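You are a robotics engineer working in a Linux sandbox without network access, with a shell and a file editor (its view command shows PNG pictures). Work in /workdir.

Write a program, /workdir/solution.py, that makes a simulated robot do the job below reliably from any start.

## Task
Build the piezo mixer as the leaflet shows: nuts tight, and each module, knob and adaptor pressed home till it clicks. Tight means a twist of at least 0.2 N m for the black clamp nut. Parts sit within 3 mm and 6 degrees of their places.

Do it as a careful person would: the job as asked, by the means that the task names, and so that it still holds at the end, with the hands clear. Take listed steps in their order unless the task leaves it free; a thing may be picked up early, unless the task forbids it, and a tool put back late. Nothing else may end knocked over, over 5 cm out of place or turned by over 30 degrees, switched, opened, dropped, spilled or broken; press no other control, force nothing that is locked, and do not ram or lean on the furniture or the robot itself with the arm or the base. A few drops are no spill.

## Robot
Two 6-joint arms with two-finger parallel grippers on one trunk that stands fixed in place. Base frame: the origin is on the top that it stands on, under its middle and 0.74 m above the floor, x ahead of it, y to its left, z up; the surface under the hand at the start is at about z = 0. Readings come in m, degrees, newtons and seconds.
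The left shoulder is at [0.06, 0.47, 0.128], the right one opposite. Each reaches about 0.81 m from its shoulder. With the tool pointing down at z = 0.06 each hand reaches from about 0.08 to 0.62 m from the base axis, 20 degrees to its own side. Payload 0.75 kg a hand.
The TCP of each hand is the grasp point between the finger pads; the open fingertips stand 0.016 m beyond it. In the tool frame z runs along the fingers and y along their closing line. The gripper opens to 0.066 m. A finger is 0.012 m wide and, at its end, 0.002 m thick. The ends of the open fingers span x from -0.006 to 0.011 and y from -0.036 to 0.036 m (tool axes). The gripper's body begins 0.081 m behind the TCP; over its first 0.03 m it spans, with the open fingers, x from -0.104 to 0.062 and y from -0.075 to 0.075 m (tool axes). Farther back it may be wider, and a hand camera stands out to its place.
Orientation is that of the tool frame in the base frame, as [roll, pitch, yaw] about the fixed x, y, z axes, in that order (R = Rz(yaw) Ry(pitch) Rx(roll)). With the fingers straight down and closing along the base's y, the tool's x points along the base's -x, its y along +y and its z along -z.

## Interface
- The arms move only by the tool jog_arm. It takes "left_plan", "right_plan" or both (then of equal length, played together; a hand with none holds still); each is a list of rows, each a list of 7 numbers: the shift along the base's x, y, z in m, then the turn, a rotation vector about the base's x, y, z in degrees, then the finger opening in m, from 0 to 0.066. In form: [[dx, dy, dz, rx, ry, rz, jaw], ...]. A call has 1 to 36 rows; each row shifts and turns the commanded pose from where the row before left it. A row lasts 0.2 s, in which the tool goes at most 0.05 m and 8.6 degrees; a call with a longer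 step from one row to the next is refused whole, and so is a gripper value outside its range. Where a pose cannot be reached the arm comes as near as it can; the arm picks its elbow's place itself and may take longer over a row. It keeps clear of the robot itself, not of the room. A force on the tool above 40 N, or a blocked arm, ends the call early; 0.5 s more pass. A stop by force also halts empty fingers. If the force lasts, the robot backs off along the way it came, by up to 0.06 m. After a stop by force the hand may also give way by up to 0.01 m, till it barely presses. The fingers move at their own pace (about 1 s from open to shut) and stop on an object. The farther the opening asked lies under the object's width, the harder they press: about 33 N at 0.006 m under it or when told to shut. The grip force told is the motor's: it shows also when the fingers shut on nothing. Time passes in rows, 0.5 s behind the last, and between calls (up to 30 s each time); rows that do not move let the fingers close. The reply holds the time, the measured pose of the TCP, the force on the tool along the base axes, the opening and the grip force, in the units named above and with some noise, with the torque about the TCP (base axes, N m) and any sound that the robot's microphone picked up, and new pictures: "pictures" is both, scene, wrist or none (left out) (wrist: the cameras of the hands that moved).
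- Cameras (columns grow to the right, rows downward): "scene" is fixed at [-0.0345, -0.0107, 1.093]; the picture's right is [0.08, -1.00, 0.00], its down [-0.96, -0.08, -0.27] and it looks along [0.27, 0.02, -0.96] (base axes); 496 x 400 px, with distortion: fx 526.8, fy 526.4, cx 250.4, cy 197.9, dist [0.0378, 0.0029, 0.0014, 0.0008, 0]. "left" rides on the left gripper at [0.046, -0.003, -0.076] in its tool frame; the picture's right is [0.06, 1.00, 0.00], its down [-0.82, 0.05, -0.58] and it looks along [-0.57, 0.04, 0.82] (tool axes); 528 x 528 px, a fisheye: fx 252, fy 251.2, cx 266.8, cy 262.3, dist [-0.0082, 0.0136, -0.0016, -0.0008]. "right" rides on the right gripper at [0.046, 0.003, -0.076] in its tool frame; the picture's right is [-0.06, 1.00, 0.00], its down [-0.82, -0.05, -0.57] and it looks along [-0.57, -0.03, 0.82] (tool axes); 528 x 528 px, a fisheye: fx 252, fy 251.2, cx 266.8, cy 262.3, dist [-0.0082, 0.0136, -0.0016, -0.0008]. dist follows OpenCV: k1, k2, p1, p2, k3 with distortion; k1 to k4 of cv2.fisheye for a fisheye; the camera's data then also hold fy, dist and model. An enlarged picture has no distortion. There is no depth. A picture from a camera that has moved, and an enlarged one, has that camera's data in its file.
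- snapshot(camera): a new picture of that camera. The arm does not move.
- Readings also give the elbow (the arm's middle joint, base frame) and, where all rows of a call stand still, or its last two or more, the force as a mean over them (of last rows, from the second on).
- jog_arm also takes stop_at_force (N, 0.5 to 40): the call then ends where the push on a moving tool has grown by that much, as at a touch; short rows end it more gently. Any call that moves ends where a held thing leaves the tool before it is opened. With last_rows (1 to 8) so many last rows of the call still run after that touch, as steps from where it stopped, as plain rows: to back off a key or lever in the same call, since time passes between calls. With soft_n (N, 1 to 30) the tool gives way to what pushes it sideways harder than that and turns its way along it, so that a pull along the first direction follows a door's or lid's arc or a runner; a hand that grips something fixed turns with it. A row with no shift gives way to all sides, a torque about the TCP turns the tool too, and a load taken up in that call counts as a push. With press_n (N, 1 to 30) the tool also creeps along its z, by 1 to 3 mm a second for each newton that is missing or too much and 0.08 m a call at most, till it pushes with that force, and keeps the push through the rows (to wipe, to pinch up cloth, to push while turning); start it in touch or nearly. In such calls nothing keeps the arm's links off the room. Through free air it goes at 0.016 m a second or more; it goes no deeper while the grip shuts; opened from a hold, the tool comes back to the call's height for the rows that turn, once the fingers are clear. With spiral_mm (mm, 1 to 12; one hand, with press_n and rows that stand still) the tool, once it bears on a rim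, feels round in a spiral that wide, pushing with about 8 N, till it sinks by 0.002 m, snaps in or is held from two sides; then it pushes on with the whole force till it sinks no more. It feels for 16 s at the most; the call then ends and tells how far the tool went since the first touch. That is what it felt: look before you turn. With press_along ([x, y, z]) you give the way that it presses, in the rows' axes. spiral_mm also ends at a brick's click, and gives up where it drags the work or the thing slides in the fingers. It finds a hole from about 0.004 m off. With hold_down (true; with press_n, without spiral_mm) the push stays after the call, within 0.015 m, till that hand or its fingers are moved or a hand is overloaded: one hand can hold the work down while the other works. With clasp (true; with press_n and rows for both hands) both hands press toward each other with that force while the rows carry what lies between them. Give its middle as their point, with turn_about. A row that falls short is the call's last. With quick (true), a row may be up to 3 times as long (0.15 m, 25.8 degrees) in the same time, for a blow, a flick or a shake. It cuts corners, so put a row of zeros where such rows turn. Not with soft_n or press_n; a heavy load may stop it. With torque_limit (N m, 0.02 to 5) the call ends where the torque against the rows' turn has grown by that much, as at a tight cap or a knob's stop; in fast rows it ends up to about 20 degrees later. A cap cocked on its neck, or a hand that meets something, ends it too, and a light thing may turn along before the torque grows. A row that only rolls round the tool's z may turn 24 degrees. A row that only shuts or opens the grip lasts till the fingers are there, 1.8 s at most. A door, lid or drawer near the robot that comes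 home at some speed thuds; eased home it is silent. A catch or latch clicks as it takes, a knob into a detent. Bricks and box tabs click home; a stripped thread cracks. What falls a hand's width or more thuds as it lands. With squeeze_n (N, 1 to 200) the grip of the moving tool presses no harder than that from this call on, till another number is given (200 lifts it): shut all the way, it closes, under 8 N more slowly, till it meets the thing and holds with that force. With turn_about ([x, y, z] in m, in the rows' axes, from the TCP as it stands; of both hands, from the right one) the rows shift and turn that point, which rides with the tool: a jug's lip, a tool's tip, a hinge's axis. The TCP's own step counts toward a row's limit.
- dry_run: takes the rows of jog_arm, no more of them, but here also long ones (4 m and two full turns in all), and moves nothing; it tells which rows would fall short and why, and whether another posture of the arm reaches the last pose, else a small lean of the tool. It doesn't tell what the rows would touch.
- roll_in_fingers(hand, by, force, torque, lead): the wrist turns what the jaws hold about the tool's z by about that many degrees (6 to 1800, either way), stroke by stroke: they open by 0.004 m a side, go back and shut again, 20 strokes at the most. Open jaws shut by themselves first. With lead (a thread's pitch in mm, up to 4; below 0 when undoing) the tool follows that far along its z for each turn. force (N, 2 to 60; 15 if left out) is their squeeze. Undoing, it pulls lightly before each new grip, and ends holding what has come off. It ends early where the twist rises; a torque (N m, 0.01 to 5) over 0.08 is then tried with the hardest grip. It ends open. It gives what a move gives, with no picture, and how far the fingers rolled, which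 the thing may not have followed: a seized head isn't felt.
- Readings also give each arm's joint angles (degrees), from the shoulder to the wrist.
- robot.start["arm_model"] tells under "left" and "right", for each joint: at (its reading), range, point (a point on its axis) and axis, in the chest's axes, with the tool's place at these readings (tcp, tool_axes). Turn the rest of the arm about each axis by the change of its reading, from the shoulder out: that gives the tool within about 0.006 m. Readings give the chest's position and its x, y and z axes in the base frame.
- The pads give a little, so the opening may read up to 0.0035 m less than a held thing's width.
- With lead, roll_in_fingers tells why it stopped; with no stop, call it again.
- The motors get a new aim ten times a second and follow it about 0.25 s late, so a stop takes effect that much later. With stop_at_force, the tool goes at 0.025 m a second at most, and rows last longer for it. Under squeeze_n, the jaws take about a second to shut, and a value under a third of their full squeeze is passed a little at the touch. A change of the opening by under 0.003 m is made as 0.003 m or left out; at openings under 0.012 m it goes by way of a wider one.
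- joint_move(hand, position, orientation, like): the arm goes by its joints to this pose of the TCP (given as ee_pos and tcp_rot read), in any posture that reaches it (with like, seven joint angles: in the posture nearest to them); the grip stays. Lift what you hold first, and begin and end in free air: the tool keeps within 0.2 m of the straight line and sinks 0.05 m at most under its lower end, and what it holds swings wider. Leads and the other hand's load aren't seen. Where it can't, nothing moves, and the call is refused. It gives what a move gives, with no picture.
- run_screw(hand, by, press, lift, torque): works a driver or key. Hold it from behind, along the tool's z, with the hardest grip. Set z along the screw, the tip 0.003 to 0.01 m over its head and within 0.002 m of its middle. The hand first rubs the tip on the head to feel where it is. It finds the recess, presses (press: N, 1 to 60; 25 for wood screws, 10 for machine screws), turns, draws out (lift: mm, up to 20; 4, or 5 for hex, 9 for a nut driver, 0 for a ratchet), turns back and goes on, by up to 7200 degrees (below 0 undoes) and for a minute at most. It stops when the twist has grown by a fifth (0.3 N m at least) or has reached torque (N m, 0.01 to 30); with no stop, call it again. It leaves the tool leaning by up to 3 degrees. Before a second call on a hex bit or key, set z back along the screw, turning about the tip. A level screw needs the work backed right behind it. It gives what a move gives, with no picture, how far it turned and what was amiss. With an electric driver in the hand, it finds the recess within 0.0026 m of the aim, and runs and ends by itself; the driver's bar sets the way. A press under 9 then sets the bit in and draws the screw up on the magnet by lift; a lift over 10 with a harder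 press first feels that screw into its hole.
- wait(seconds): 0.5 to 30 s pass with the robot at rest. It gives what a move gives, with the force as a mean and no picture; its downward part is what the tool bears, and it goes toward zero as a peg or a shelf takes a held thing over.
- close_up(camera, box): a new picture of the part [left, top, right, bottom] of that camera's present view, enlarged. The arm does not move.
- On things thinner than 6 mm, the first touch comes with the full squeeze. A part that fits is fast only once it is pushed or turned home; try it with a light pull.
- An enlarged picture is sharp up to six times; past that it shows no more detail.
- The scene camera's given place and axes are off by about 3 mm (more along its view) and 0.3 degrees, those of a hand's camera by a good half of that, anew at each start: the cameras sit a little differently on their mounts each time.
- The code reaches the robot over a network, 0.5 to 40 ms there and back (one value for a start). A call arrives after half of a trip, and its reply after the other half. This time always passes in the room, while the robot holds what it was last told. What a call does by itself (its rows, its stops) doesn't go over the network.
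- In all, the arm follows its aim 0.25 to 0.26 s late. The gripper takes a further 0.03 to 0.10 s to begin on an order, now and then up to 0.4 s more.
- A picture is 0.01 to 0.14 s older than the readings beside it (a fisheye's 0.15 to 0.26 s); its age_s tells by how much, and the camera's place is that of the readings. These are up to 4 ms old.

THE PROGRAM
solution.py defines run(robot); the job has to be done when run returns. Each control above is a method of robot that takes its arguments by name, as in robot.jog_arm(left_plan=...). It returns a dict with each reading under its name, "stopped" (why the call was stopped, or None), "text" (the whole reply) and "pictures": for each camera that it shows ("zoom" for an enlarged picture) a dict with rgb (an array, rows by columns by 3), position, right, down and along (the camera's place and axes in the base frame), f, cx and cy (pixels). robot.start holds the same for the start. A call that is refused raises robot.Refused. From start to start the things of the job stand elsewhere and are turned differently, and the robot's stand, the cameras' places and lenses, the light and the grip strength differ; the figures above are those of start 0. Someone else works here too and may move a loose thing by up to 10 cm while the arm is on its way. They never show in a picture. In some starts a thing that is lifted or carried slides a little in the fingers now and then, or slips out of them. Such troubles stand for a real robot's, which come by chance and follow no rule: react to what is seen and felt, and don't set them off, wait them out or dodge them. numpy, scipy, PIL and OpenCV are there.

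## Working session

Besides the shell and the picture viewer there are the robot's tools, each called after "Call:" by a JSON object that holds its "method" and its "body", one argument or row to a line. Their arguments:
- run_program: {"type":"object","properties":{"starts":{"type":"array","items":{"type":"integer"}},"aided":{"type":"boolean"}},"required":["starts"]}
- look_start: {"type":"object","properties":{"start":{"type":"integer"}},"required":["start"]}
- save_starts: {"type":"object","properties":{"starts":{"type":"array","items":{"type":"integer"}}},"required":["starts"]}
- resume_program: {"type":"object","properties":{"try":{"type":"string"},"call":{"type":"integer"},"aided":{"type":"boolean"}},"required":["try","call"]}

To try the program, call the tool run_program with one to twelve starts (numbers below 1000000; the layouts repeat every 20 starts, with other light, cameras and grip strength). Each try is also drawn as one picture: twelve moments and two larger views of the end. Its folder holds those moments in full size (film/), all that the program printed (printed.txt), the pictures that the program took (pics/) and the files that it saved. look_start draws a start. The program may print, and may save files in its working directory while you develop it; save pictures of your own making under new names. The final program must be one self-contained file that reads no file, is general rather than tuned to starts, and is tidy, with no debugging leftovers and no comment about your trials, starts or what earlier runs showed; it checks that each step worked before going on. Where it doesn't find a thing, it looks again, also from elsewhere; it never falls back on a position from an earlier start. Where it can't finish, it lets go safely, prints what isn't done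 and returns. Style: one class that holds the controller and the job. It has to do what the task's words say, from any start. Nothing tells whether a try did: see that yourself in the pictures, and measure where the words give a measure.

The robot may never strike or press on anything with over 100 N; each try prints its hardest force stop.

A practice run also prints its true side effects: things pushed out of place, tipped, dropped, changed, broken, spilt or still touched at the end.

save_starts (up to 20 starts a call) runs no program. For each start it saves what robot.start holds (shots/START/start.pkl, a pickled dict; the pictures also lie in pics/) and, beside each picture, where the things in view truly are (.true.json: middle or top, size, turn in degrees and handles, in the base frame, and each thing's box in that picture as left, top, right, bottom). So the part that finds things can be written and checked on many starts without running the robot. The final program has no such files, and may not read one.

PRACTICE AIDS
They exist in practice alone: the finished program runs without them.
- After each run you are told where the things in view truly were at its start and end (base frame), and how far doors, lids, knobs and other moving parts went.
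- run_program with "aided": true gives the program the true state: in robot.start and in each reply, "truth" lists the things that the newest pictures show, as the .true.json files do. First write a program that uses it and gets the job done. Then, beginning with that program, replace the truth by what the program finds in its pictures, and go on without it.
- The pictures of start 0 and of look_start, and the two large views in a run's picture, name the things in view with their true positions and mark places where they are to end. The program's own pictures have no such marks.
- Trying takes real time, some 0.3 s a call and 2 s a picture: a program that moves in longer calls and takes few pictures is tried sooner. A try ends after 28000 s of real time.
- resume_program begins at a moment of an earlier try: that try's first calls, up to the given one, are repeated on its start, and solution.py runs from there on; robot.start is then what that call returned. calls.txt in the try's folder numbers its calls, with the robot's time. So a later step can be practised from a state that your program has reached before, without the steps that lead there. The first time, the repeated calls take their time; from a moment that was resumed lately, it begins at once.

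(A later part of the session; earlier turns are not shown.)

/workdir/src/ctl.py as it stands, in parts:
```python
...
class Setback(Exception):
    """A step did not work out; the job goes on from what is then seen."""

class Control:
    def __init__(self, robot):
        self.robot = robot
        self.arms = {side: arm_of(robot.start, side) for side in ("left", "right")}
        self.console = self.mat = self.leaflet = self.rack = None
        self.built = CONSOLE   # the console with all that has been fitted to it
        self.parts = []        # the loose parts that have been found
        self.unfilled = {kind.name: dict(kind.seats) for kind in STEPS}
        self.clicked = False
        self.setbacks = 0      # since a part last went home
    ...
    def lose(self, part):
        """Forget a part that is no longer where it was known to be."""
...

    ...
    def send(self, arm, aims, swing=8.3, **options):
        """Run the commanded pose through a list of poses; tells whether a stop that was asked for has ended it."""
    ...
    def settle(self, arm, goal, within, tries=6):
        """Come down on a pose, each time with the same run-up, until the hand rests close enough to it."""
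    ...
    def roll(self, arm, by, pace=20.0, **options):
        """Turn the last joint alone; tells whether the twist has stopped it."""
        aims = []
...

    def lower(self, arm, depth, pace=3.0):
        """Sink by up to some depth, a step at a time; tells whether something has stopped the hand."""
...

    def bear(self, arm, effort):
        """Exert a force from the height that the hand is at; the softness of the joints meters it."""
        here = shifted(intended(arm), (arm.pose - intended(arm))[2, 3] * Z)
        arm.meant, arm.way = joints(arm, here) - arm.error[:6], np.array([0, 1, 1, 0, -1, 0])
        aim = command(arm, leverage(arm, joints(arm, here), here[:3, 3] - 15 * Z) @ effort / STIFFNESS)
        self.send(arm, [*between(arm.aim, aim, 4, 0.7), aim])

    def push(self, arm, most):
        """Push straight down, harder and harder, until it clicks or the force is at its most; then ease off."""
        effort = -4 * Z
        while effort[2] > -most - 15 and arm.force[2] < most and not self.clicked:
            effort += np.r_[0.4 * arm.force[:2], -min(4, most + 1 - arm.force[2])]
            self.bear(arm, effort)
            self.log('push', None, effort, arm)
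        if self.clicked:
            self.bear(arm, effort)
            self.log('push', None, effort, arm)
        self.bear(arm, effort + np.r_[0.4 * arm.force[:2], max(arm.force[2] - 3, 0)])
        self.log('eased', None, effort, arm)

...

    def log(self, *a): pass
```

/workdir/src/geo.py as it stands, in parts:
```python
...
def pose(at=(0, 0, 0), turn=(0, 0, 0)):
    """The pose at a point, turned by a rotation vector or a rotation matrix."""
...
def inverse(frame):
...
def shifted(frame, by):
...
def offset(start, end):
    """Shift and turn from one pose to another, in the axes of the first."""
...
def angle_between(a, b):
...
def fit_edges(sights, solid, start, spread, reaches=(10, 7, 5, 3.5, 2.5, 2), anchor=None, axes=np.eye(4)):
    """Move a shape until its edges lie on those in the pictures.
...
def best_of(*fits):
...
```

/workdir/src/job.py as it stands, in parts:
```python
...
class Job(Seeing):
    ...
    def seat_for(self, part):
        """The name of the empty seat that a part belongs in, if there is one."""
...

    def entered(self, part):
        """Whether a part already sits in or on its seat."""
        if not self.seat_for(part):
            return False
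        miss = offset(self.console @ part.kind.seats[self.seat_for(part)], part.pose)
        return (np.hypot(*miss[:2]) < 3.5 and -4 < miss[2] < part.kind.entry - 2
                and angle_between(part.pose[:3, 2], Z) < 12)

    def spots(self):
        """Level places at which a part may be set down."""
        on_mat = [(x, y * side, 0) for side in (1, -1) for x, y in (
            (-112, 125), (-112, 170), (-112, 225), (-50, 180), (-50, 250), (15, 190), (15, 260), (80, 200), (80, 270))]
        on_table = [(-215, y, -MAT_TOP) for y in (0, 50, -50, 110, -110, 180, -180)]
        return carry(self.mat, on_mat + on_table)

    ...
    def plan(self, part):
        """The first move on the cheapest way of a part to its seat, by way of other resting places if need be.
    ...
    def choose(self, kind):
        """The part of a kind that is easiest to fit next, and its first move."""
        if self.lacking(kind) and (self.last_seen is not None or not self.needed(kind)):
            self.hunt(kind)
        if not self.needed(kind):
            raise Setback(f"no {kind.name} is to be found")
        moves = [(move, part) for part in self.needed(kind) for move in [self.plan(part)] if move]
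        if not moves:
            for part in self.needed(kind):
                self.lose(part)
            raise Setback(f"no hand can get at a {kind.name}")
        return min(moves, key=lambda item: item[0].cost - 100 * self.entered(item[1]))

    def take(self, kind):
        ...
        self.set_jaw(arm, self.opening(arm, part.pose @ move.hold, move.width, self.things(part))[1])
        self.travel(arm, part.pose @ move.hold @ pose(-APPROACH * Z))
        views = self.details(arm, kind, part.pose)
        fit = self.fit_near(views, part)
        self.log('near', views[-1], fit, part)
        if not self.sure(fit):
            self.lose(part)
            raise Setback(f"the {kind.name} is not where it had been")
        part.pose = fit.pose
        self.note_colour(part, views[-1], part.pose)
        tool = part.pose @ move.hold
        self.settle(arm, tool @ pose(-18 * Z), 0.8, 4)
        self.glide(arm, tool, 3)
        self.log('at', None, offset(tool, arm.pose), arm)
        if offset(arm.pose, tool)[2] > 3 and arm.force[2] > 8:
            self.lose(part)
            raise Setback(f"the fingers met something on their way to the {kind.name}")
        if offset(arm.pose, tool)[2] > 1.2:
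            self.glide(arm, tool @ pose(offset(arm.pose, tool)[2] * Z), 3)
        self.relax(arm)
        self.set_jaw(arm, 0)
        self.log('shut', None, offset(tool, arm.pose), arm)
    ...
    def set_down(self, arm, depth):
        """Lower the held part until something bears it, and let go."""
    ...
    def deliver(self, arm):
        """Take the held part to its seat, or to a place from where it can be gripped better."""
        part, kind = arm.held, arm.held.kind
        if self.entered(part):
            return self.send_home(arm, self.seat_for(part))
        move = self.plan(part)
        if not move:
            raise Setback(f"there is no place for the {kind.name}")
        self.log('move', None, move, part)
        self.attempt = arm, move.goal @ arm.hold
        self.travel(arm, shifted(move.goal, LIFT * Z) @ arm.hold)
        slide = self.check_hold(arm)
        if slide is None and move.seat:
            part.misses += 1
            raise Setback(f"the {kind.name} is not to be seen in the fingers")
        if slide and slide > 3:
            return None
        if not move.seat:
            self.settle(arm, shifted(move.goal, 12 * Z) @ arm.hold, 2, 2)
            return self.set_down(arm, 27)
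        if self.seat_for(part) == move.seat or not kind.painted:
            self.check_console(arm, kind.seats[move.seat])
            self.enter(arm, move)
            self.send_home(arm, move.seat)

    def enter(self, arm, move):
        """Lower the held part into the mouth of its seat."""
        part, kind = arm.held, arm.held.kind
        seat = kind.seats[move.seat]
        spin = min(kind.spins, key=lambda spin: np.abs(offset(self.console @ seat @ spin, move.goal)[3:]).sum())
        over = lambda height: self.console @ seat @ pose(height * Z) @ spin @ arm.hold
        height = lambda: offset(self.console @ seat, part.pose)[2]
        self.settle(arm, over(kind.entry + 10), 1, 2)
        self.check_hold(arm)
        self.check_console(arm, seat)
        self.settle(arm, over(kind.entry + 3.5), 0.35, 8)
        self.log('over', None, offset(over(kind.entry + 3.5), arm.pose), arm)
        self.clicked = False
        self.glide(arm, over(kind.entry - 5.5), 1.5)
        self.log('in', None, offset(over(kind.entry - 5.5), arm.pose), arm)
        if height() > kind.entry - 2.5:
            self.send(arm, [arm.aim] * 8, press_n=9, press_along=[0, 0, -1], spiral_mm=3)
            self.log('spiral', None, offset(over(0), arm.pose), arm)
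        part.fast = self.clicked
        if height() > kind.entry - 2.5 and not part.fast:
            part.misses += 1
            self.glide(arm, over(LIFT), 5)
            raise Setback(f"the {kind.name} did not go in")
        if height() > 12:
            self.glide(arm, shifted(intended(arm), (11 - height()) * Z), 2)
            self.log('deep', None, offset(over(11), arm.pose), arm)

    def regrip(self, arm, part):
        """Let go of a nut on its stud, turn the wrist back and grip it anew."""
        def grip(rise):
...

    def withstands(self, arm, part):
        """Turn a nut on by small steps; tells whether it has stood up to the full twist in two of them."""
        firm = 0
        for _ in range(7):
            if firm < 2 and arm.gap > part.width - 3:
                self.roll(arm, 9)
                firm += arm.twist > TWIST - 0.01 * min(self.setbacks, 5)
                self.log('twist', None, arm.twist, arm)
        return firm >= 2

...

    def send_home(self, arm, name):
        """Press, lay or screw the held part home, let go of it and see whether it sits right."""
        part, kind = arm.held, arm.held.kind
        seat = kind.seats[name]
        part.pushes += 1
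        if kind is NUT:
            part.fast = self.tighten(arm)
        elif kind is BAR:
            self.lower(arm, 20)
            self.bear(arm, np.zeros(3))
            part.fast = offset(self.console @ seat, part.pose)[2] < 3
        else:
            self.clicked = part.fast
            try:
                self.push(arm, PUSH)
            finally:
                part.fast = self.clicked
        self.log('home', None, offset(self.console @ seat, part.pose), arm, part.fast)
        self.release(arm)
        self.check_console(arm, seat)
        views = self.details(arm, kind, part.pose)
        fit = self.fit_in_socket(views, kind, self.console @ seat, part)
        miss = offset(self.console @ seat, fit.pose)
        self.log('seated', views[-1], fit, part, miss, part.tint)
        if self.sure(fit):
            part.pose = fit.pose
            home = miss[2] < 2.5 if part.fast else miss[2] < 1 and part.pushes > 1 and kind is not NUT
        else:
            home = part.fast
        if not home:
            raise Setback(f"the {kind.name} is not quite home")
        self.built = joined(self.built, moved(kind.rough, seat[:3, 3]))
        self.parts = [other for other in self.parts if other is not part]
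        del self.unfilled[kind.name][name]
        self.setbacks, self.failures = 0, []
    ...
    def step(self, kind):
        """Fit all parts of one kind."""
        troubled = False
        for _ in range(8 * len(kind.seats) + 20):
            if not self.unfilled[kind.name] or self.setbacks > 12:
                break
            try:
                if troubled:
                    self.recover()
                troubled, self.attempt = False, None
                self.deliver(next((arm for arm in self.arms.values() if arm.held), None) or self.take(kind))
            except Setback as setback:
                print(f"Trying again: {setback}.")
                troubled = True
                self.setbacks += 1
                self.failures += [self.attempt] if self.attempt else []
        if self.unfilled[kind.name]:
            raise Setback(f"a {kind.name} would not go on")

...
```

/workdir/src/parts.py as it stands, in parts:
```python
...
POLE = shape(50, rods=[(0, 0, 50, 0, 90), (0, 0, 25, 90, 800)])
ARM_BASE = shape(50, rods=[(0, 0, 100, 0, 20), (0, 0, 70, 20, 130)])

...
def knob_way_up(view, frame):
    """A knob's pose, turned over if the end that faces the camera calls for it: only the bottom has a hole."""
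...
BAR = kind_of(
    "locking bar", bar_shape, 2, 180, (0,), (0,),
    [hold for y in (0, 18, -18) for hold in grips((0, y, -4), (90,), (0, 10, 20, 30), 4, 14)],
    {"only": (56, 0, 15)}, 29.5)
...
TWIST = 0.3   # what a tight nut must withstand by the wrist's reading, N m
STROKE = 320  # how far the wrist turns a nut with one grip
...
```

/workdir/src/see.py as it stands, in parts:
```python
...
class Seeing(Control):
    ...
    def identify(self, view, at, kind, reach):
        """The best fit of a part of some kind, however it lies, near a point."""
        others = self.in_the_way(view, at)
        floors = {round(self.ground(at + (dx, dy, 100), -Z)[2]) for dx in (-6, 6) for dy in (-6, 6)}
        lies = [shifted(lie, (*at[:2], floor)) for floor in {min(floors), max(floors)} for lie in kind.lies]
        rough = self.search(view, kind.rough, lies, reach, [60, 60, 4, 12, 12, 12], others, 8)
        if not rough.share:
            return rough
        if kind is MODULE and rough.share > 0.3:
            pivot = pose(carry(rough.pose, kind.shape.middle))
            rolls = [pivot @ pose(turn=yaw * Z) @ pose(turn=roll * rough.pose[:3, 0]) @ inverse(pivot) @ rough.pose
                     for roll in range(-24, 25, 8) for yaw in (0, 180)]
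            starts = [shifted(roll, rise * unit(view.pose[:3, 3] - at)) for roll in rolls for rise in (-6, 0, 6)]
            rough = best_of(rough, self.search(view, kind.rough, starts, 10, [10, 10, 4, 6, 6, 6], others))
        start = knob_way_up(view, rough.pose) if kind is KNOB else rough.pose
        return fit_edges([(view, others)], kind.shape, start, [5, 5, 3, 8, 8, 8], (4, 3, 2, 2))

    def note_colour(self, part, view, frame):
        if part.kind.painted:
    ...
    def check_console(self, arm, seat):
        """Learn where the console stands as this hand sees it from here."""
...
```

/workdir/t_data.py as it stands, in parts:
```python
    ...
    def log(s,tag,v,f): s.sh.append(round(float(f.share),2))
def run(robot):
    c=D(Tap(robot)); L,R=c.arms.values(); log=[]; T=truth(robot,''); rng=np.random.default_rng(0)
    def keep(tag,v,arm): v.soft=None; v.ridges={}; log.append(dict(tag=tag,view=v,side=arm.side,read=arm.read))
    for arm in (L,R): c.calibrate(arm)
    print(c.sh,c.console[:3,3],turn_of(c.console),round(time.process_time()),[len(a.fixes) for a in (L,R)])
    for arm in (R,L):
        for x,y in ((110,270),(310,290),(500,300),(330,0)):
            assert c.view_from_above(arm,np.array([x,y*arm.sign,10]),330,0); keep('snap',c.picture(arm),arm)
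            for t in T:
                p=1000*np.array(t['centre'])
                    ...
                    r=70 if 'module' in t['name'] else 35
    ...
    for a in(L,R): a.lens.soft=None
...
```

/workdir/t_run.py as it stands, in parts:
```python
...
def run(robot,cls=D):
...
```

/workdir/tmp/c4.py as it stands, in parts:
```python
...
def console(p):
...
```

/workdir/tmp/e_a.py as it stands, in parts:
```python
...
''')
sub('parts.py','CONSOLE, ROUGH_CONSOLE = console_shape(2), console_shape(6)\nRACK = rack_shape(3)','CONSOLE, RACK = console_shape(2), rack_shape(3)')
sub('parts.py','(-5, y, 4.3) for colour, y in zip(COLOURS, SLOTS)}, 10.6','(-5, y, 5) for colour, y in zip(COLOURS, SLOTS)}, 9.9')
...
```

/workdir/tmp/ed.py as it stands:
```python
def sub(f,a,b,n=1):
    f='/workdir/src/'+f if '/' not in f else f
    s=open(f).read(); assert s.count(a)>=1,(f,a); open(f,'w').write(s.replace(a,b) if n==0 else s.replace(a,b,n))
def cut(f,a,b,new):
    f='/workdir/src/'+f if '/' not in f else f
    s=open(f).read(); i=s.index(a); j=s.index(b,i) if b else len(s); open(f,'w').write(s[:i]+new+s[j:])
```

```bash
cd /workdir && for r in 200 205 219; do echo == $r; grep -n -A16 "move locking bar.*only" runs/038_start$r/log.txt | grep -v "== check\|held\|console" | sed 's/  */ /g; s/\[ /[/g' | cut -c1-170 | head -30; done
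```

```text
== 200
571:[1043] move locking bar left w14 tilt 10->10 cost 19 only
572-[1051] near locking bar 0.79/175 [446.5 10.6 25.5] tilt 1 yaw 0 d [-0.45 0.06 -0.69 -0.63 -0.16 0.02]
573-[1053] at [1.14 -0.33 0.52 -0. -0.01 0.16] F [0.3 0.9 1.1] gap 28.3
574-[1055] shut [1.88 -0.85 0.68 0.1 0.29 0.27] F [-3.4 4.3 -0.2] gap 13.2
577:[1059] move locking bar left w14 tilt 10->10 cost 25 only
582-[1072] over [0.01 -0.28 0.58 -0.15 0.08 -0.15] F [0.1 0.4 1. ] gap 13.2
583-[1073] in [0.05 -0.23 0.07 -0.18 0.19 -0.3 ] F [0.2 0.7 0.2] gap 13.2
584-[1074] deep [-0.65 -1.02 -0.46 0.06 -0.01 -0.09] F [1.1 -1.6 2.4] gap 13.2
585-[1076] home [-1. -0.55 11.37 -0.01 0.07 0.08] F [0.2 -0.2 7.1] gap 13.2 False
587-[1082] seated locking bar 0.87/218 [378.6 10.1 71.2] tilt 1 yaw 0 d [0.28 0.01 -0.12 -0.44 -0.62 0.03] [-1. -0.76 10.9 -0.49 -0.57 -0.07] [0. 0. 0. 0.]
588-Trying again: the locking bar is not quite home.
590:[1083] move locking bar left w14 tilt 1->0 cost 16 only
591-[1088] near locking bar 0.80/129 [378.2 8.8 71.7] tilt 1 yaw 0 d [-0.33 -1.3 0.46 0.77 -0.17 0.04]
592-[1090] at [1.25 -0.15 -1.95 -0.17 -0.25 -0.25] F [0.8 -1.6 2.4] gap 28.3
593-[1093] shut [1.25 -0.21 2.97 -0.07 -0.16 -0.29] F [4.2 -7.2 5.3] gap 13.2
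595-[1096] home [-1.15 -2.05 11.39 0.17 -0.84 -0.11] F [-1.8 2.7 2.2] gap 13.2 False
597-[1101] seated locking bar 0.82/140 [378.8 9.7 72.3] tilt 0 yaw 0 d [0.39 0.89 0.59 -0.6 0.82 -0.06] [-0.37 -0.58 12.18 -0.44 -0.04 -0.06] [0. 0. 0. 0.]
598-Trying again: the locking bar is not quite home.
600:[1102] move locking bar right w14 tilt 0->0 cost 16 only
601-[1111] near locking bar 0.82/132 [379.9 10.1 70.3] tilt 1 yaw 0 d [1.08 0.47 -1.99 -0.91 -0.02 0.04]
602-[1114] at [-0.4 -0.33 2.41 0.14 -0.22 0.14] F [5.7 9.5 1.6] gap 28.0
603-[1116] shut [0.3 -0.03 2.49 0.04 -0.02 0.04] F [3.9 6. 0. ] gap 13.2
606:[1119] move locking bar right w14 tilt 1->1 cost 17 only
611-[1132] over [0.25 -0.17 0.51 -0.12 0.14 -0.01] F [0.8 1.5 1.1] gap 13.2
612-[1133] in [0.22 0.42 -2.9 -0.02 0.24 -0.01] F [1.1 1.7 1.3] gap 13.2
613-[1134] deep [-0.41 0.13 5.9 0.08 0.14 -0. ] F [0.9 1.6 0.1] gap 13.2
614-[1139] home [0.41 -0.32 -1.48 0.34 -0.02 0. ] F [-2.9 -4.2 0.4] gap 13.2 True
616-[1144] seated locking bar 0.79/117 [380.6 9.7 59.5] tilt 1 yaw 0 d [0.19 0.16 0.67 -0.96 -0. -0.23] [0.64 -0.01 -1.1 -0.6 -0.03 -0.17] [0. 0. 0. 0.]
618-[1144] move clamp nut right w25.6 tilt 2->0 cost 13 right
619-[1149] near clamp nut 0.74/56 [323.1 -413.3 -0.2] tilt 2 yaw -116 d [-0.17 0.39 0.13 -0.26 -0.84 -0.06]
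== 205
293:[489] move locking bar right w14 tilt 0->0 cost 14 only
294-[497] near locking bar 0.72/149 [438.9 -35.5 24.4] tilt 1 yaw 1 d [-0.56 -0.42 -1.2 1.17 -0.54 0.06]
295-[500] at [0.3 0.87 1.58 0.08 -0.31 -0.16] F [-3.7 -3.9 0.1] gap 28.1
296-[502] shut [0.54 -0.06 -1.53 0.08 -0.2 -0.14] F [-1.9 -2.9 0.4] gap 13.3
299:[506] move locking bar right w14 tilt 2->0 cost 15 only
304-[525] over [0.49 -0.67 -1.02 0.3 0.03 -0.07] F [1. 0.6 0.6] gap 13.3
305-[526] in [-0.42 -1.24 -4.28 0.38 -0.27 -0.2 ] F [0.6 1.7 11.5] gap 13.3
307-[527] spiral [0.23 -0.09 -11.2 0.25 -1.08 -0.3 ] F [-1.6 -1.7 2.6] gap 13.3
308-[529] home [0.14 -0.17 11.45 1.28 -0.45 0.29] F [0.6 0.3 11.1] gap 13.3 False
310-[535] seated locking bar 0.92/287 [372.8 -35. 70.6] tilt 1 yaw 0 d [0.53 0.46 0.61 -0.21 0.89 -0.21] [0.76 -0.02 11.43 0.89 0.38 -0.12] [0. 0. 0. 0.]
311-Trying again: the locking bar is not quite home.
313:[536] move locking bar right w14 tilt 1->0 cost 14 only
314-[540] near locking bar 0.91/186 [372.3 -34.6 71.4] tilt 1 yaw 0 d [-0.49 0.41 0.84 -0.69 0.49 -0.04]
315-[544] at [-0.38 -0.2 0.17 -0.07 -0.29 0.03] F [1.4 2.8 1.5] gap 28.3
316-[546] shut [-0.46 0.5 -0.53 -0.17 -0.19 -0.07] F [-3.6 -5.4 -0.5] gap 13.3
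318-[549] home [-0.24 0.4 12.04 0.31 0.77 -0.15] F [-5.2 -6.5 0.3] gap 13.3 False
320-[554] seated locking bar 0.82/134 [372.3 -34.8 59.4] tilt 0 yaw 0 d [0.7 -0.22 -11.71 0.25 -0.67 0.12] [0.59 0.57 -0.64 0.46 0.09 -0.07] [0. 0. 0. 0.]
322-[554] move clamp nut right w25.6 tilt 2->0 cost 12 right
323-[558] near clamp nut 0.78/68 [281.6 -406. 0.4] tilt 0 yaw -118 d [0.47 -0.45 0.09 -1.69 -0.2 -0.01]
324-[563] at [1.31 -0.12 -0.69 -0.19 0.19 -0.19] F [0.4 0. 1.5] gap 39.3
325-[565] shut [1.54 -0.34 -0.3 -0.09 0.29 -0.18] F [-2.8 0.6 0. ] gap 24.8
328-[567] move clamp nut right w25.6 tilt 0->0 cost 12 right
== 219
266:[413] move locking bar left w14 tilt 0->1 cost 14 only
267-[418] near locking bar 0.80/186 [403.6 9.8 26.2] tilt 1 yaw -0 d [0.72 -0.15 0.1 -0.94 0.16 0. ]
268-[421] at [-1.1 0.39 -1.07 0.2 -0.06 -0.17] F [0.9 -0.2 1.5] gap 28.1
269-[423] shut [-1.29 0.49 -0.67 0.1 -0.07 -0.17] F [1.6 -1.7 2.6] gap 13.3
272:[427] move locking bar left w14 tilt 1->1 cost 15 only
277-[441] over [-0.07 -0.02 0.39 0.24 0.31 0.04] F [-1.5 1.4 0.4] gap 13.3
278-[442] in [-0.36 0.11 -3.02 0.04 0.11 0.01] F [0.4 0.5 8.8] gap 13.3
279-[443] deep [-0.03 0.43 0.09 -0.07 0.11 -0.05] F [1.7 -3. 12.3] gap 13.3
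280-[446] home [-0.58 1.66 6.85 0.52 0.22 0.06] F [-3.2 4.9 -1.8] gap 13.3 False
282-[452] seated locking bar 0.84/201 [335.1 9.3 60. ] tilt 1 yaw -0 d [-0.14 -1.12 -7.2 -0.54 -0.32 -0.08] [-0.49 1.08 -0.32 -0.16 -0.17 -0.02] [0. 0. 0. 0.]
283-Trying again: the locking bar is not quite home.
285:[453] move locking bar left w14 tilt 1->0 cost 18 only
286-[457] near locking bar 0.81/124 [335.5 9.5 59.8] tilt 1 yaw -0 d [0.47 0.11 -0.17 -0.11 0.65 0.01]
287-[461] at [-0.06 -0.01 0.13 0.11 -0.19 -0.1 ] F [1.2 -1. 1.8] gap 21.3
288-[463] shut [1.05 -0.12 0.77 0.1 0.21 -0.1 ] F [-2.2 4. -0.4] gap 13.3
290-[465] home [0.55 0.47 -0.74 -0.48 0.19 0.1 ] F [0.1 -0.2 7.8] gap 13.3 True
292-[470] seated locking bar 0.83/135 [336.1 8.4 61.4] tilt 0 yaw -0 d [0.01 -0.35 1.85 1.23 -0.21 -0.08] [0.82 0.04 -0.44 0.62 0.02 0.06] [0. 0. 0. 0.]
294-[470] move clamp nut right w25.6 tilt 4->0 cost 15 right
295-[476] near clamp nut 0.76/61 [174.8 -310.9 9.6] tilt 2 yaw 35 d [1.3 0.37 2.66 -2.03 -0.1 0.02]
296-[479] at [0.44 -0.95 -0.41 0.07 -0.19 -0.13] F [0. -0.2 1.9] gap 33.1
297-[481] shut [0.07 -1.18 0.39 0.28 -0.2 -0.23] F [-0.2 -0.5 -0.1] gap 24.3
300-[483] move clamp nut right w25.6 tilt 2->1 cost 15 right
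```

```bash
cd /workdir && cat tmp/b5.py; cat tmp/b1.py; grep -n "look" runs/038_start200/log.txt | sed 's/  */ /g; s/\[ /[/g' | cut -c1-150 | awk 'NR<=40' | grep -v "knob 0.[89]\|clam 0.[789]" | head -30
```

```text
from b1 import *
import time, see_old, re
run=sys.argv[1]; where=np.array(eval(sys.argv[2])); T=np.zeros(2)
L={int(m[1]):np.array([float(x) for x in m[2].split()]) for m in re.finditer(r'\[(\d+)\] look \[([^\]]*)\]',open(f'/workdir/runs/{run}/log.txt').read())}
k=0
for c,v in load(run,'look'):
    at=L[v.n]
    if np.linalg.norm(at[:2]-where)>50: continue
    k+=1
    if k>22: break
    r=[]
    for i,K in enumerate((see_old.Seeing,Job)):
        t=time.time(); r.append(K.identify(c,v.view,at,MODULE,6+0.75*MODULE.shape.radius)); T[i]+=time.time()-t
    print(v.n,*[f'| {f.share:.2f}/{f.score:.0f} {ps(f.pose)}' for f in r])
print(T/k)
import sys; sys.path.insert(0,'/workdir/tmp')
from ck import *
import geo, inspect
def load(run,tag):
    f=sorted(glob.glob(f'/workdir/runs/{run}/ck_*.pkl'))[0]; n,d=Un(open(f,'rb')).load(); c=Job.__new__(Job); c.__dict__.update(d)
    for f in sorted(glob.glob(f'/workdir/runs/{run}/view_*_{tag}.pkl')):
        v=SimpleNamespace(**Un(open(f,'rb')).load()); v.n=int(f.split('_')[-2])
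        v.view.soft=cv2.GaussianBlur(v.view.rgb.astype(np.float32),(0,0),0.9)
        c.console,c.built,c.parts,c.mat=v.console,v.built,v.parts,v.mat
        yield c,v
9:[59] look [362. -152. 9.] modu 0.75/177 knob 0.46/11 clam 0.40/9 [368.3 -155.1 34.8] tilt 1 yaw -4
10:[61] look [362. -152. 9.] modu 0.85/211 knob 0.38/8 clam 0.36/7 [368.9 -154.5 34.8] tilt 1 yaw -4
15:[63] look [361. -209. 9.] modu 0.62/105 knob 0.46/13 clam 0.39/8 [373.4 -211.6 26.7] tilt 73 yaw 7
16:[65] look [361. -209. 9.] modu 0.72/208 knob 0.48/12 clam 0.36/6 [373.5 -210. 25.5] tilt 78 yaw 7
21:[67] look [252. -294. 9.] modu 0.49/45 knob 0.76/61 clam 0.44/12 [248.5 -299.2 8.2] tilt 1 yaw -0
22:[69] look [252. -294. 9.] modu 0.30/10 knob 0.71/50 clam 0.40/9 [249.2 -299. 8.8] tilt 1 yaw -0
25:[71] look [263. -383. 0.] modu 0.26/6 knob 0.74/62 clam 0.45/12 [252.1 -378. -0.5] tilt 1 yaw -0
26:[73] look [263. -383. 0.] modu 0.32/17 knob 0.69/45 clam 0.39/8 [253. -378.5 -0.4] tilt 1 yaw -0
31:[75] look [250. -309. 9.] modu 0.49/50 knob 0.76/64 clam 0.50/18 [248.8 -298.7 8.2] tilt 1 yaw -0
32:[77] look [250. -309. 9.] modu 0.35/21 knob 0.74/59 clam 0.40/10 [249.4 -299. 8.7] tilt 1 yaw 0
49:[89] look [341. -340. 0.] modu 0.34/17 knob 0.43/9 clam 0.32/4 [373.1 -337.7 24.5] tilt 70 yaw 178
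50:[91] look [465. -323. 9.] modu 0.40/21 knob 0.42/10 clam 0.29/4 [450.9 -292.9 35.1] tilt 6 yaw 92
51:[95] look [121. 218. 0.] modu 0.37/21 knob 0.57/26 clam 0.42/11 [143.9 217.1 5. ] tilt 84 yaw 88
52:[97] look [121. 218. 0.] modu 0.30/14 knob 0.72/45 clam 0.45/12 [143. 218.4 9.6] tilt 90 yaw -92
57:[100] look [356. 221. 9.] modu 0.78/263 knob 0.51/17 clam 0.38/8 [379.9 234.5 25.6] tilt 78 yaw -2
58:[102] look [356. 221. 9.] modu 0.73/209 knob 0.51/15 clam 0.23/1 [379.9 234.3 25. ] tilt 78 yaw -2
63:[104] look [350. 344. 9.] modu 0.36/19 knob 0.42/10 clam 0.34/5 [359.7 380.6 31.3] tilt 72 yaw -88
64:[106] look [158. 337. 9.] modu 0.41/22 knob 0.53/16 clam 0.45/12 [186.6 331.9 33.5] tilt 0 yaw 0
65:[108] look [158. 337. 9.] modu 0.36/25 knob 0.61/22 clam 0.34/5 [150.4 319.7 26.4] tilt 82 yaw 91
68:[110] look [202. 244. 9.] modu 0.24/7 knob 0.67/47 clam 0.41/9 [205.9 252.2 8.7] tilt 1 yaw -0
69:[112] look [202. 244. 9.] modu 0.30/10 knob 0.66/41 clam 0.47/15 [205.6 252.6 9.5] tilt 1 yaw 0
74:[114] look [303. 180. 9.] modu 0.38/21 knob 0.70/53 clam 0.37/7 [309.4 193.8 8.6] tilt 1 yaw -0
80:[119] look [158. 290. 9.] modu 0.30/12 knob 0.55/20 clam 0.40/7 [169.3 277. 4.5] tilt 104 yaw -90
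81:[121] look [158. 290. 9.] modu 0.39/22 knob 0.59/22 clam 0.37/7 [168.4 276.1 4.7] tilt 90 yaw -89
84:[123] look [160. 306. 9.] modu 0.27/10 knob 0.57/24 clam 0.38/8 [167.2 312.8 8.2] tilt 98 yaw -91
85:[125] look [160. 306. 9.] modu 0.30/13 knob 0.56/17 clam 0.39/8 [168.2 313.5 5.3] tilt 90 yaw -90
88:[127] look [330. 350. 9.] modu 0.32/9 knob 0.49/13 clam 0.34/5 [333.1 358.3 25.1] tilt 71 yaw 90
89:[129] look [159. 255. 9.] modu 0.34/16 knob 0.51/18 clam 0.40/9 [161. 258.7 0.5] tilt 92 yaw 1
90:[131] look [136. 237. 0.] modu 0.32/19 knob 0.55/9 clam 0.33/3 [140. 210.5 24.6] tilt 90 yaw 90
91:[133] look [136. 237. 0.] modu 0.28/11 knob 0.43/8 clam 0.45/11 [150.3 261.3 17.9] tilt 82 yaw 90
```

```bash
cd /workdir && cat > tmp/e1.py <<'EOF'
import sys; sys.path.insert(0,'/workdir/tmp')
from ed import *
sub('parts.py',"rods=[(0, 0, 100, 0, 20), (0, 0, 70, 20, 130)]","rods=[(0, 0, 100, 0, 20), (0, 0, 90, 20, 170)]")
cut('job.py','    def entered(self, part):','    def spots(self):','''    def miss(self, part):
        """The shift and turn from its seat to a part."""
        seat = self.seat_for(part)
        return offset(self.console @ part.kind.seats[seat], part.pose) if seat else np.full(6, np.inf)

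    def entered(self, part):
        """Whether a part already sits in or on its seat."""
        miss = self.miss(part)
        return np.hypot(*miss[:2]) < 8 and -4 < miss[2] < part.kind.entry - 2 and angle_between(part.pose[:3, 2], Z) < 12

''')
sub('job.py','''        self.note_colour(part, views[-1], part.pose)
        tool = part.pose @ move.hold
''','''        self.note_colour(part, views[-1], part.pose)
        if np.hypot(*self.miss(part)[:2]) < 30:
            self.check_console(arm, kind.seats[self.seat_for(part)])
        tool = part.pose @ move.hold
''')
sub('job.py','''        move = self.plan(part)
        if not move:
            raise Setback(f"there is no place for the {kind.name}")
''','''        move = self.plan(part)
        if not move and part.misses:
            part.misses = 0
            move = self.plan(part)
        if not move:
            self.set_down(arm, part.pose[2, 3] + 10)
            self.lose(part)
            raise Setback(f"there was no good place for the {kind.name}")
''')
sub('job.py','''            self.send(arm, [arm.aim] * 8, press_n=9, press_along=[0, 0, -1], spiral_mm=3)
''','''            self.feel(arm, 3)
''')
sub('job.py','''        part.pose = fit.pose
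        self.settle(arm, grip(0), 0.7, 3)
''','''        self.console = shifted(self.console, (fit.pose - part.pose)[:3, 3] * (1, 1, 0))
        part.pose = fit.pose
        self.settle(arm, grip(0), 0.7, 3)
''')
cut('job.py','    def withstands(self','    def send_home(self','''    def twists(self, arm, part):
        """Turn a nut on by small steps while the grip lasts, and give the twist that it withstands at each."""
        for _ in range(5):
            if arm.gap > part.width - 3:
                self.roll(arm, 9)
                self.log('twist', None, arm.twist, arm)
                yield arm.twist

    def tighten(self, arm):
        """Run the held nut down its stud, stroke by stroke; tells whether it came tight."""
        self.lower(arm, 12)
        self.bear(arm, np.zeros(3))
        part, arm.held = arm.held, None
        hardest, stopped, tight = [0, 0], False, False
        for _ in range(16):
            self.regrip(arm, part)
            firm = False
            for twist in self.twists(arm, part) if stopped else ():
                hardest, firm = sorted([*hardest, twist])[1:], firm or twist > 0.2
                tight = np.mean(hardest) > TWIST - 0.01 * min(self.setbacks, 5)
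                if tight:
                    break
            if tight:
                break
            if not firm:
                stopped = self.roll(arm, STROKE / 2 - arm.meant[5], 12, torque_limit=0.15)
                self.log('stroke', None, stopped, round(arm.meant[5]), arm.twist, arm)
        arm.held, arm.hold = part, inverse(part.pose) @ arm.pose
        return tight

    def lay(self, arm):
        """Let the held bar down its studs, feeling for the way where it catches; tells whether it got down."""
        for attempt in range(3):
            if attempt:
                self.feel(arm, 2)
            self.lower(arm, 20)
            self.bear(arm, np.zeros(3))
            self.log('lay', None, self.miss(arm.held), arm)
            if self.miss(arm.held)[2] < 3:
                return True
        return False

''')
sub('job.py','''            self.lower(arm, 20)
            self.bear(arm, np.zeros(3))
            part.fast = offset(self.console @ seat, part.pose)[2] < 3
''','''            part.fast = self.lay(arm)
''')
sub('job.py',"home = miss[2] < 2.5 if part.fast else miss[2] < 1 and","home = miss[2] < 2.5 if part.fast or kind is BAR else miss[2] < 1 and")
sub('job.py','raise Setback(f"no hand can get at a {kind.name}")','raise Setback(f"no hand can get at the {kind.name}")')
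sub('job.py','raise Setback(f"a {kind.name} would not go on")','raise Setback(f"the next {kind.name} would not go on")')
sub('ctl.py','''        if self.clicked:
            self.bear(arm, effort)
''','''        if self.clicked:
            effort[2] = max(effort[2], -25)
            self.bear(arm, effort)
''')
sub('ctl.py','''    def bear(self, arm, effort):''','''    def feel(self, arm, within):
        """Feel round for a hole in which the held part can sink."""
        self.send(arm, [arm.aim] * 8, press_n=9, press_along=[0, 0, -1], spiral_mm=within)

    def bear(self, arm, effort):''')
EOF
python tmp/e1.py && python -c "import solution" && echo ok
```

```text
ok
```

```bash
cd /workdir && grep -n "white module" runs/038_start200/log.txt | sed 's/  */ /g; s/\[ /[/g' | cut -c1-170 | head -5; python - <<'EOF'
import sys; sys.path.insert(0,'/workdir/tmp')
from ed import *
import shutil; shutil.copy('/workdir/src/see.py','/workdir/tmp/see_old.py')
sub('see.py','''        start = knob_way_up(view, rough.pose) if kind is KNOB else rough.pose
        return fit_edges([(view, others)], kind.shape, start, [5, 5, 3, 8, 8, 8], (4, 3, 2, 2))
''','''        start = knob_way_up(view, rough.pose) if kind is KNOB else rough.pose
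        return best_of(*(fit_edges([(view, others)], kind.shape, start @ pose(turn=spin * Z), [5, 5, 3, 8, 8, 8], (4, 3, 2, 2))
                         for spin in ((0, 180) if kind is MODULE else (0,))))
''')
EOF
```

```text
507:[920] found white module 0.64/161 [496.3 285.6 18.3] tilt 94 yaw -113 d 
508:[920] found white module 0.76/218 [496.2 285.6 18.3] tilt 94 yaw -113 d 
509:[920] move white module left w44.4 tilt 4->12 cost 49 [199.2 175.8 26. ] tilt 78 yaw 150
510:[924] near white module 0.67/154 [496.4 285.4 18.4] tilt 95 yaw -113 d [0.15 -0.12 0.29 -1.09 -0.21 -0.98]
513:[931] held white module 0.72/162 [494.8 285.7 67.1] tilt 95 yaw -114 d [0.46 0.19 0.29 0.04 0.3 0.28] 0.72/162 0.73/166
```

```bash
cd /workdir/tmp && python b5.py 038_start200 496,285 2>&1 | sed 's/  */ /g; s/\[ /[/g' | cut -c1-170
```

```text
140 | 0.59/102 [495.9 285.7 19.5] tilt 94 yaw -114 | 0.59/102 [495.9 285.7 19.5] tilt 94 yaw -114
146 | 0.63/152 [496. 285.8 18. ] tilt 94 yaw -113 | 0.63/152 [496. 285.8 18. ] tilt 94 yaw -113
148 | 0.60/141 [495.8 285. 18.8] tilt 94 yaw -114 | 0.60/141 [495.8 285. 18.8] tilt 94 yaw -114
150 | 0.66/148 [495.7 285.9 17.8] tilt 94 yaw -114 | 0.66/148 [495.7 285.9 17.8] tilt 94 yaw -114
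152 | 0.57/98 [494.9 285.5 16.9] tilt 98 yaw 66 | 0.69/194 [495.2 285.8 16.5] tilt 98 yaw -114
154 | 0.66/164 [495.4 285.9 17.7] tilt 98 yaw 66 | 0.72/208 [495.5 285.9 17.4] tilt 98 yaw -114
162 | 0.62/137 [495.7 285.6 19.1] tilt 94 yaw -114 | 0.62/137 [495.7 285.6 19.1] tilt 94 yaw -114
164 | 0.68/171 [495.9 285.8 18.7] tilt 94 yaw -114 | 0.68/171 [495.9 285.8 18.7] tilt 94 yaw -114
168 | 0.67/190 [495.2 285.2 18.4] tilt 94 yaw -114 | 0.67/190 [495.2 285.2 18.4] tilt 94 yaw -114
170 | 0.57/104 [495.7 285.5 18.1] tilt 94 yaw 66 | 0.64/161 [495.7 285.6 18.5] tilt 94 yaw -114
172 | 0.54/94 [495.6 285.6 18.4] tilt 94 yaw 66 | 0.62/155 [495.6 285.6 18.6] tilt 94 yaw -114
493 | 0.61/133 [496.1 285.8 17.6] tilt 94 yaw -113 | 0.61/133 [496.1 285.8 17.6] tilt 94 yaw -113
495 | 0.58/101 [496.1 285.2 18.5] tilt 95 yaw -113 | 0.58/101 [496.1 285.2 18.5] tilt 95 yaw -113
497 | 0.60/132 [496.1 285.7 19. ] tilt 94 yaw -114 | 0.60/132 [496.1 285.7 19. ] tilt 94 yaw -114
499 | 0.39/21 [487.9 291.8 16.9] tilt 18 yaw 71 | 0.39/21 [487.9 291.8 16.9] tilt 18 yaw 71
501 | 0.54/92 [496.2 285.5 17.6] tilt 95 yaw 67 | 0.59/138 [496.1 285.4 18. ] tilt 95 yaw -113
505 | 0.64/149 [495.6 285.3 17.8] tilt 94 yaw -113 | 0.64/149 [495.6 285.3 17.8] tilt 94 yaw -113
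507 | 0.39/26 [484.1 205.1 17.7] tilt 27 yaw 90 | 0.39/26 [484.1 205.1 17.7] tilt 27 yaw 90
513 | 0.70/200 [495.6 286. 16.4] tilt 99 yaw -113 | 0.70/200 [495.6 286. 16.4] tilt 99 yaw -113
515 | 0.45/49 [495.8 285.7 18.1] tilt 95 yaw 64 | 0.52/81 [495.9 285.7 18.3] tilt 95 yaw -115
525 | 0.67/180 [496. 285.6 17.9] tilt 94 yaw -113 | 0.67/180 [496. 285.6 17.9] tilt 94 yaw -113
527 | 0.65/173 [496. 285.9 18.3] tilt 94 yaw -113 | 0.65/173 [496. 285.9 18.3] tilt 94 yaw -113
[0.65 0.66]
```

```bash
cd /workdir && cat > build.py <<'EOF'
"""Joins src/*.py into final.py (the single-file program)."""
import re
HEAD='''"""Builds the piezo mixer: five modules, the locking bar, two clamp nuts, five knobs and four adaptors.

The hand cameras are first calibrated on the console. Each part is then found by fitting its shape to the
edges in the pictures, gripped (set down and gripped anew if it lies awkwardly), checked in the fingers,
pressed or screwed home, and looked at once more in its seat.
"""
'''
out=HEAD+open('src/geo.py').read().rstrip('\n')+'\n'
for f in ('arm','parts','ctl','see','job'):
    s=open(f'src/{f}.py').read().split('#--\n',1)[1]
    if f in('see','job'):
        s=s.split('\n',1)[1].lstrip('\n'); out=out.rstrip('\n')+'\n\n'+s
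    else: out=out.rstrip('\n')+'\n\n\n'+s
    out='\n'.join(l for l in out.split('\n') if 'self.log(' not in l and 'def log(' not in l)
out=out.replace('class Control:\n','class MixerBuilder:\n    """Controls both arms, keeps track of what stands where, and does the job."""\n\n')
out=out.rstrip('\n')+'\n\n\ndef run(robot):\n    MixerBuilder(robot).run()\n'
open('final.py','w').write(out)
compile(out,'final.py','exec')
print(out.count('\n'),'lines; longest',max(map(len,out.split('\n'))))
EOF
python build.py && python -c "import final" && python -m pyflakes final.py 2>&1 | head; cat solution.py
```

```text
1705 lines; longest 131
python3.13: No module named pyflakes
import sys; sys.path.insert(0,'/workdir')
from t_run import *
D.stop_after=None; Tap.calls=1450; Tap.secs=3600
```

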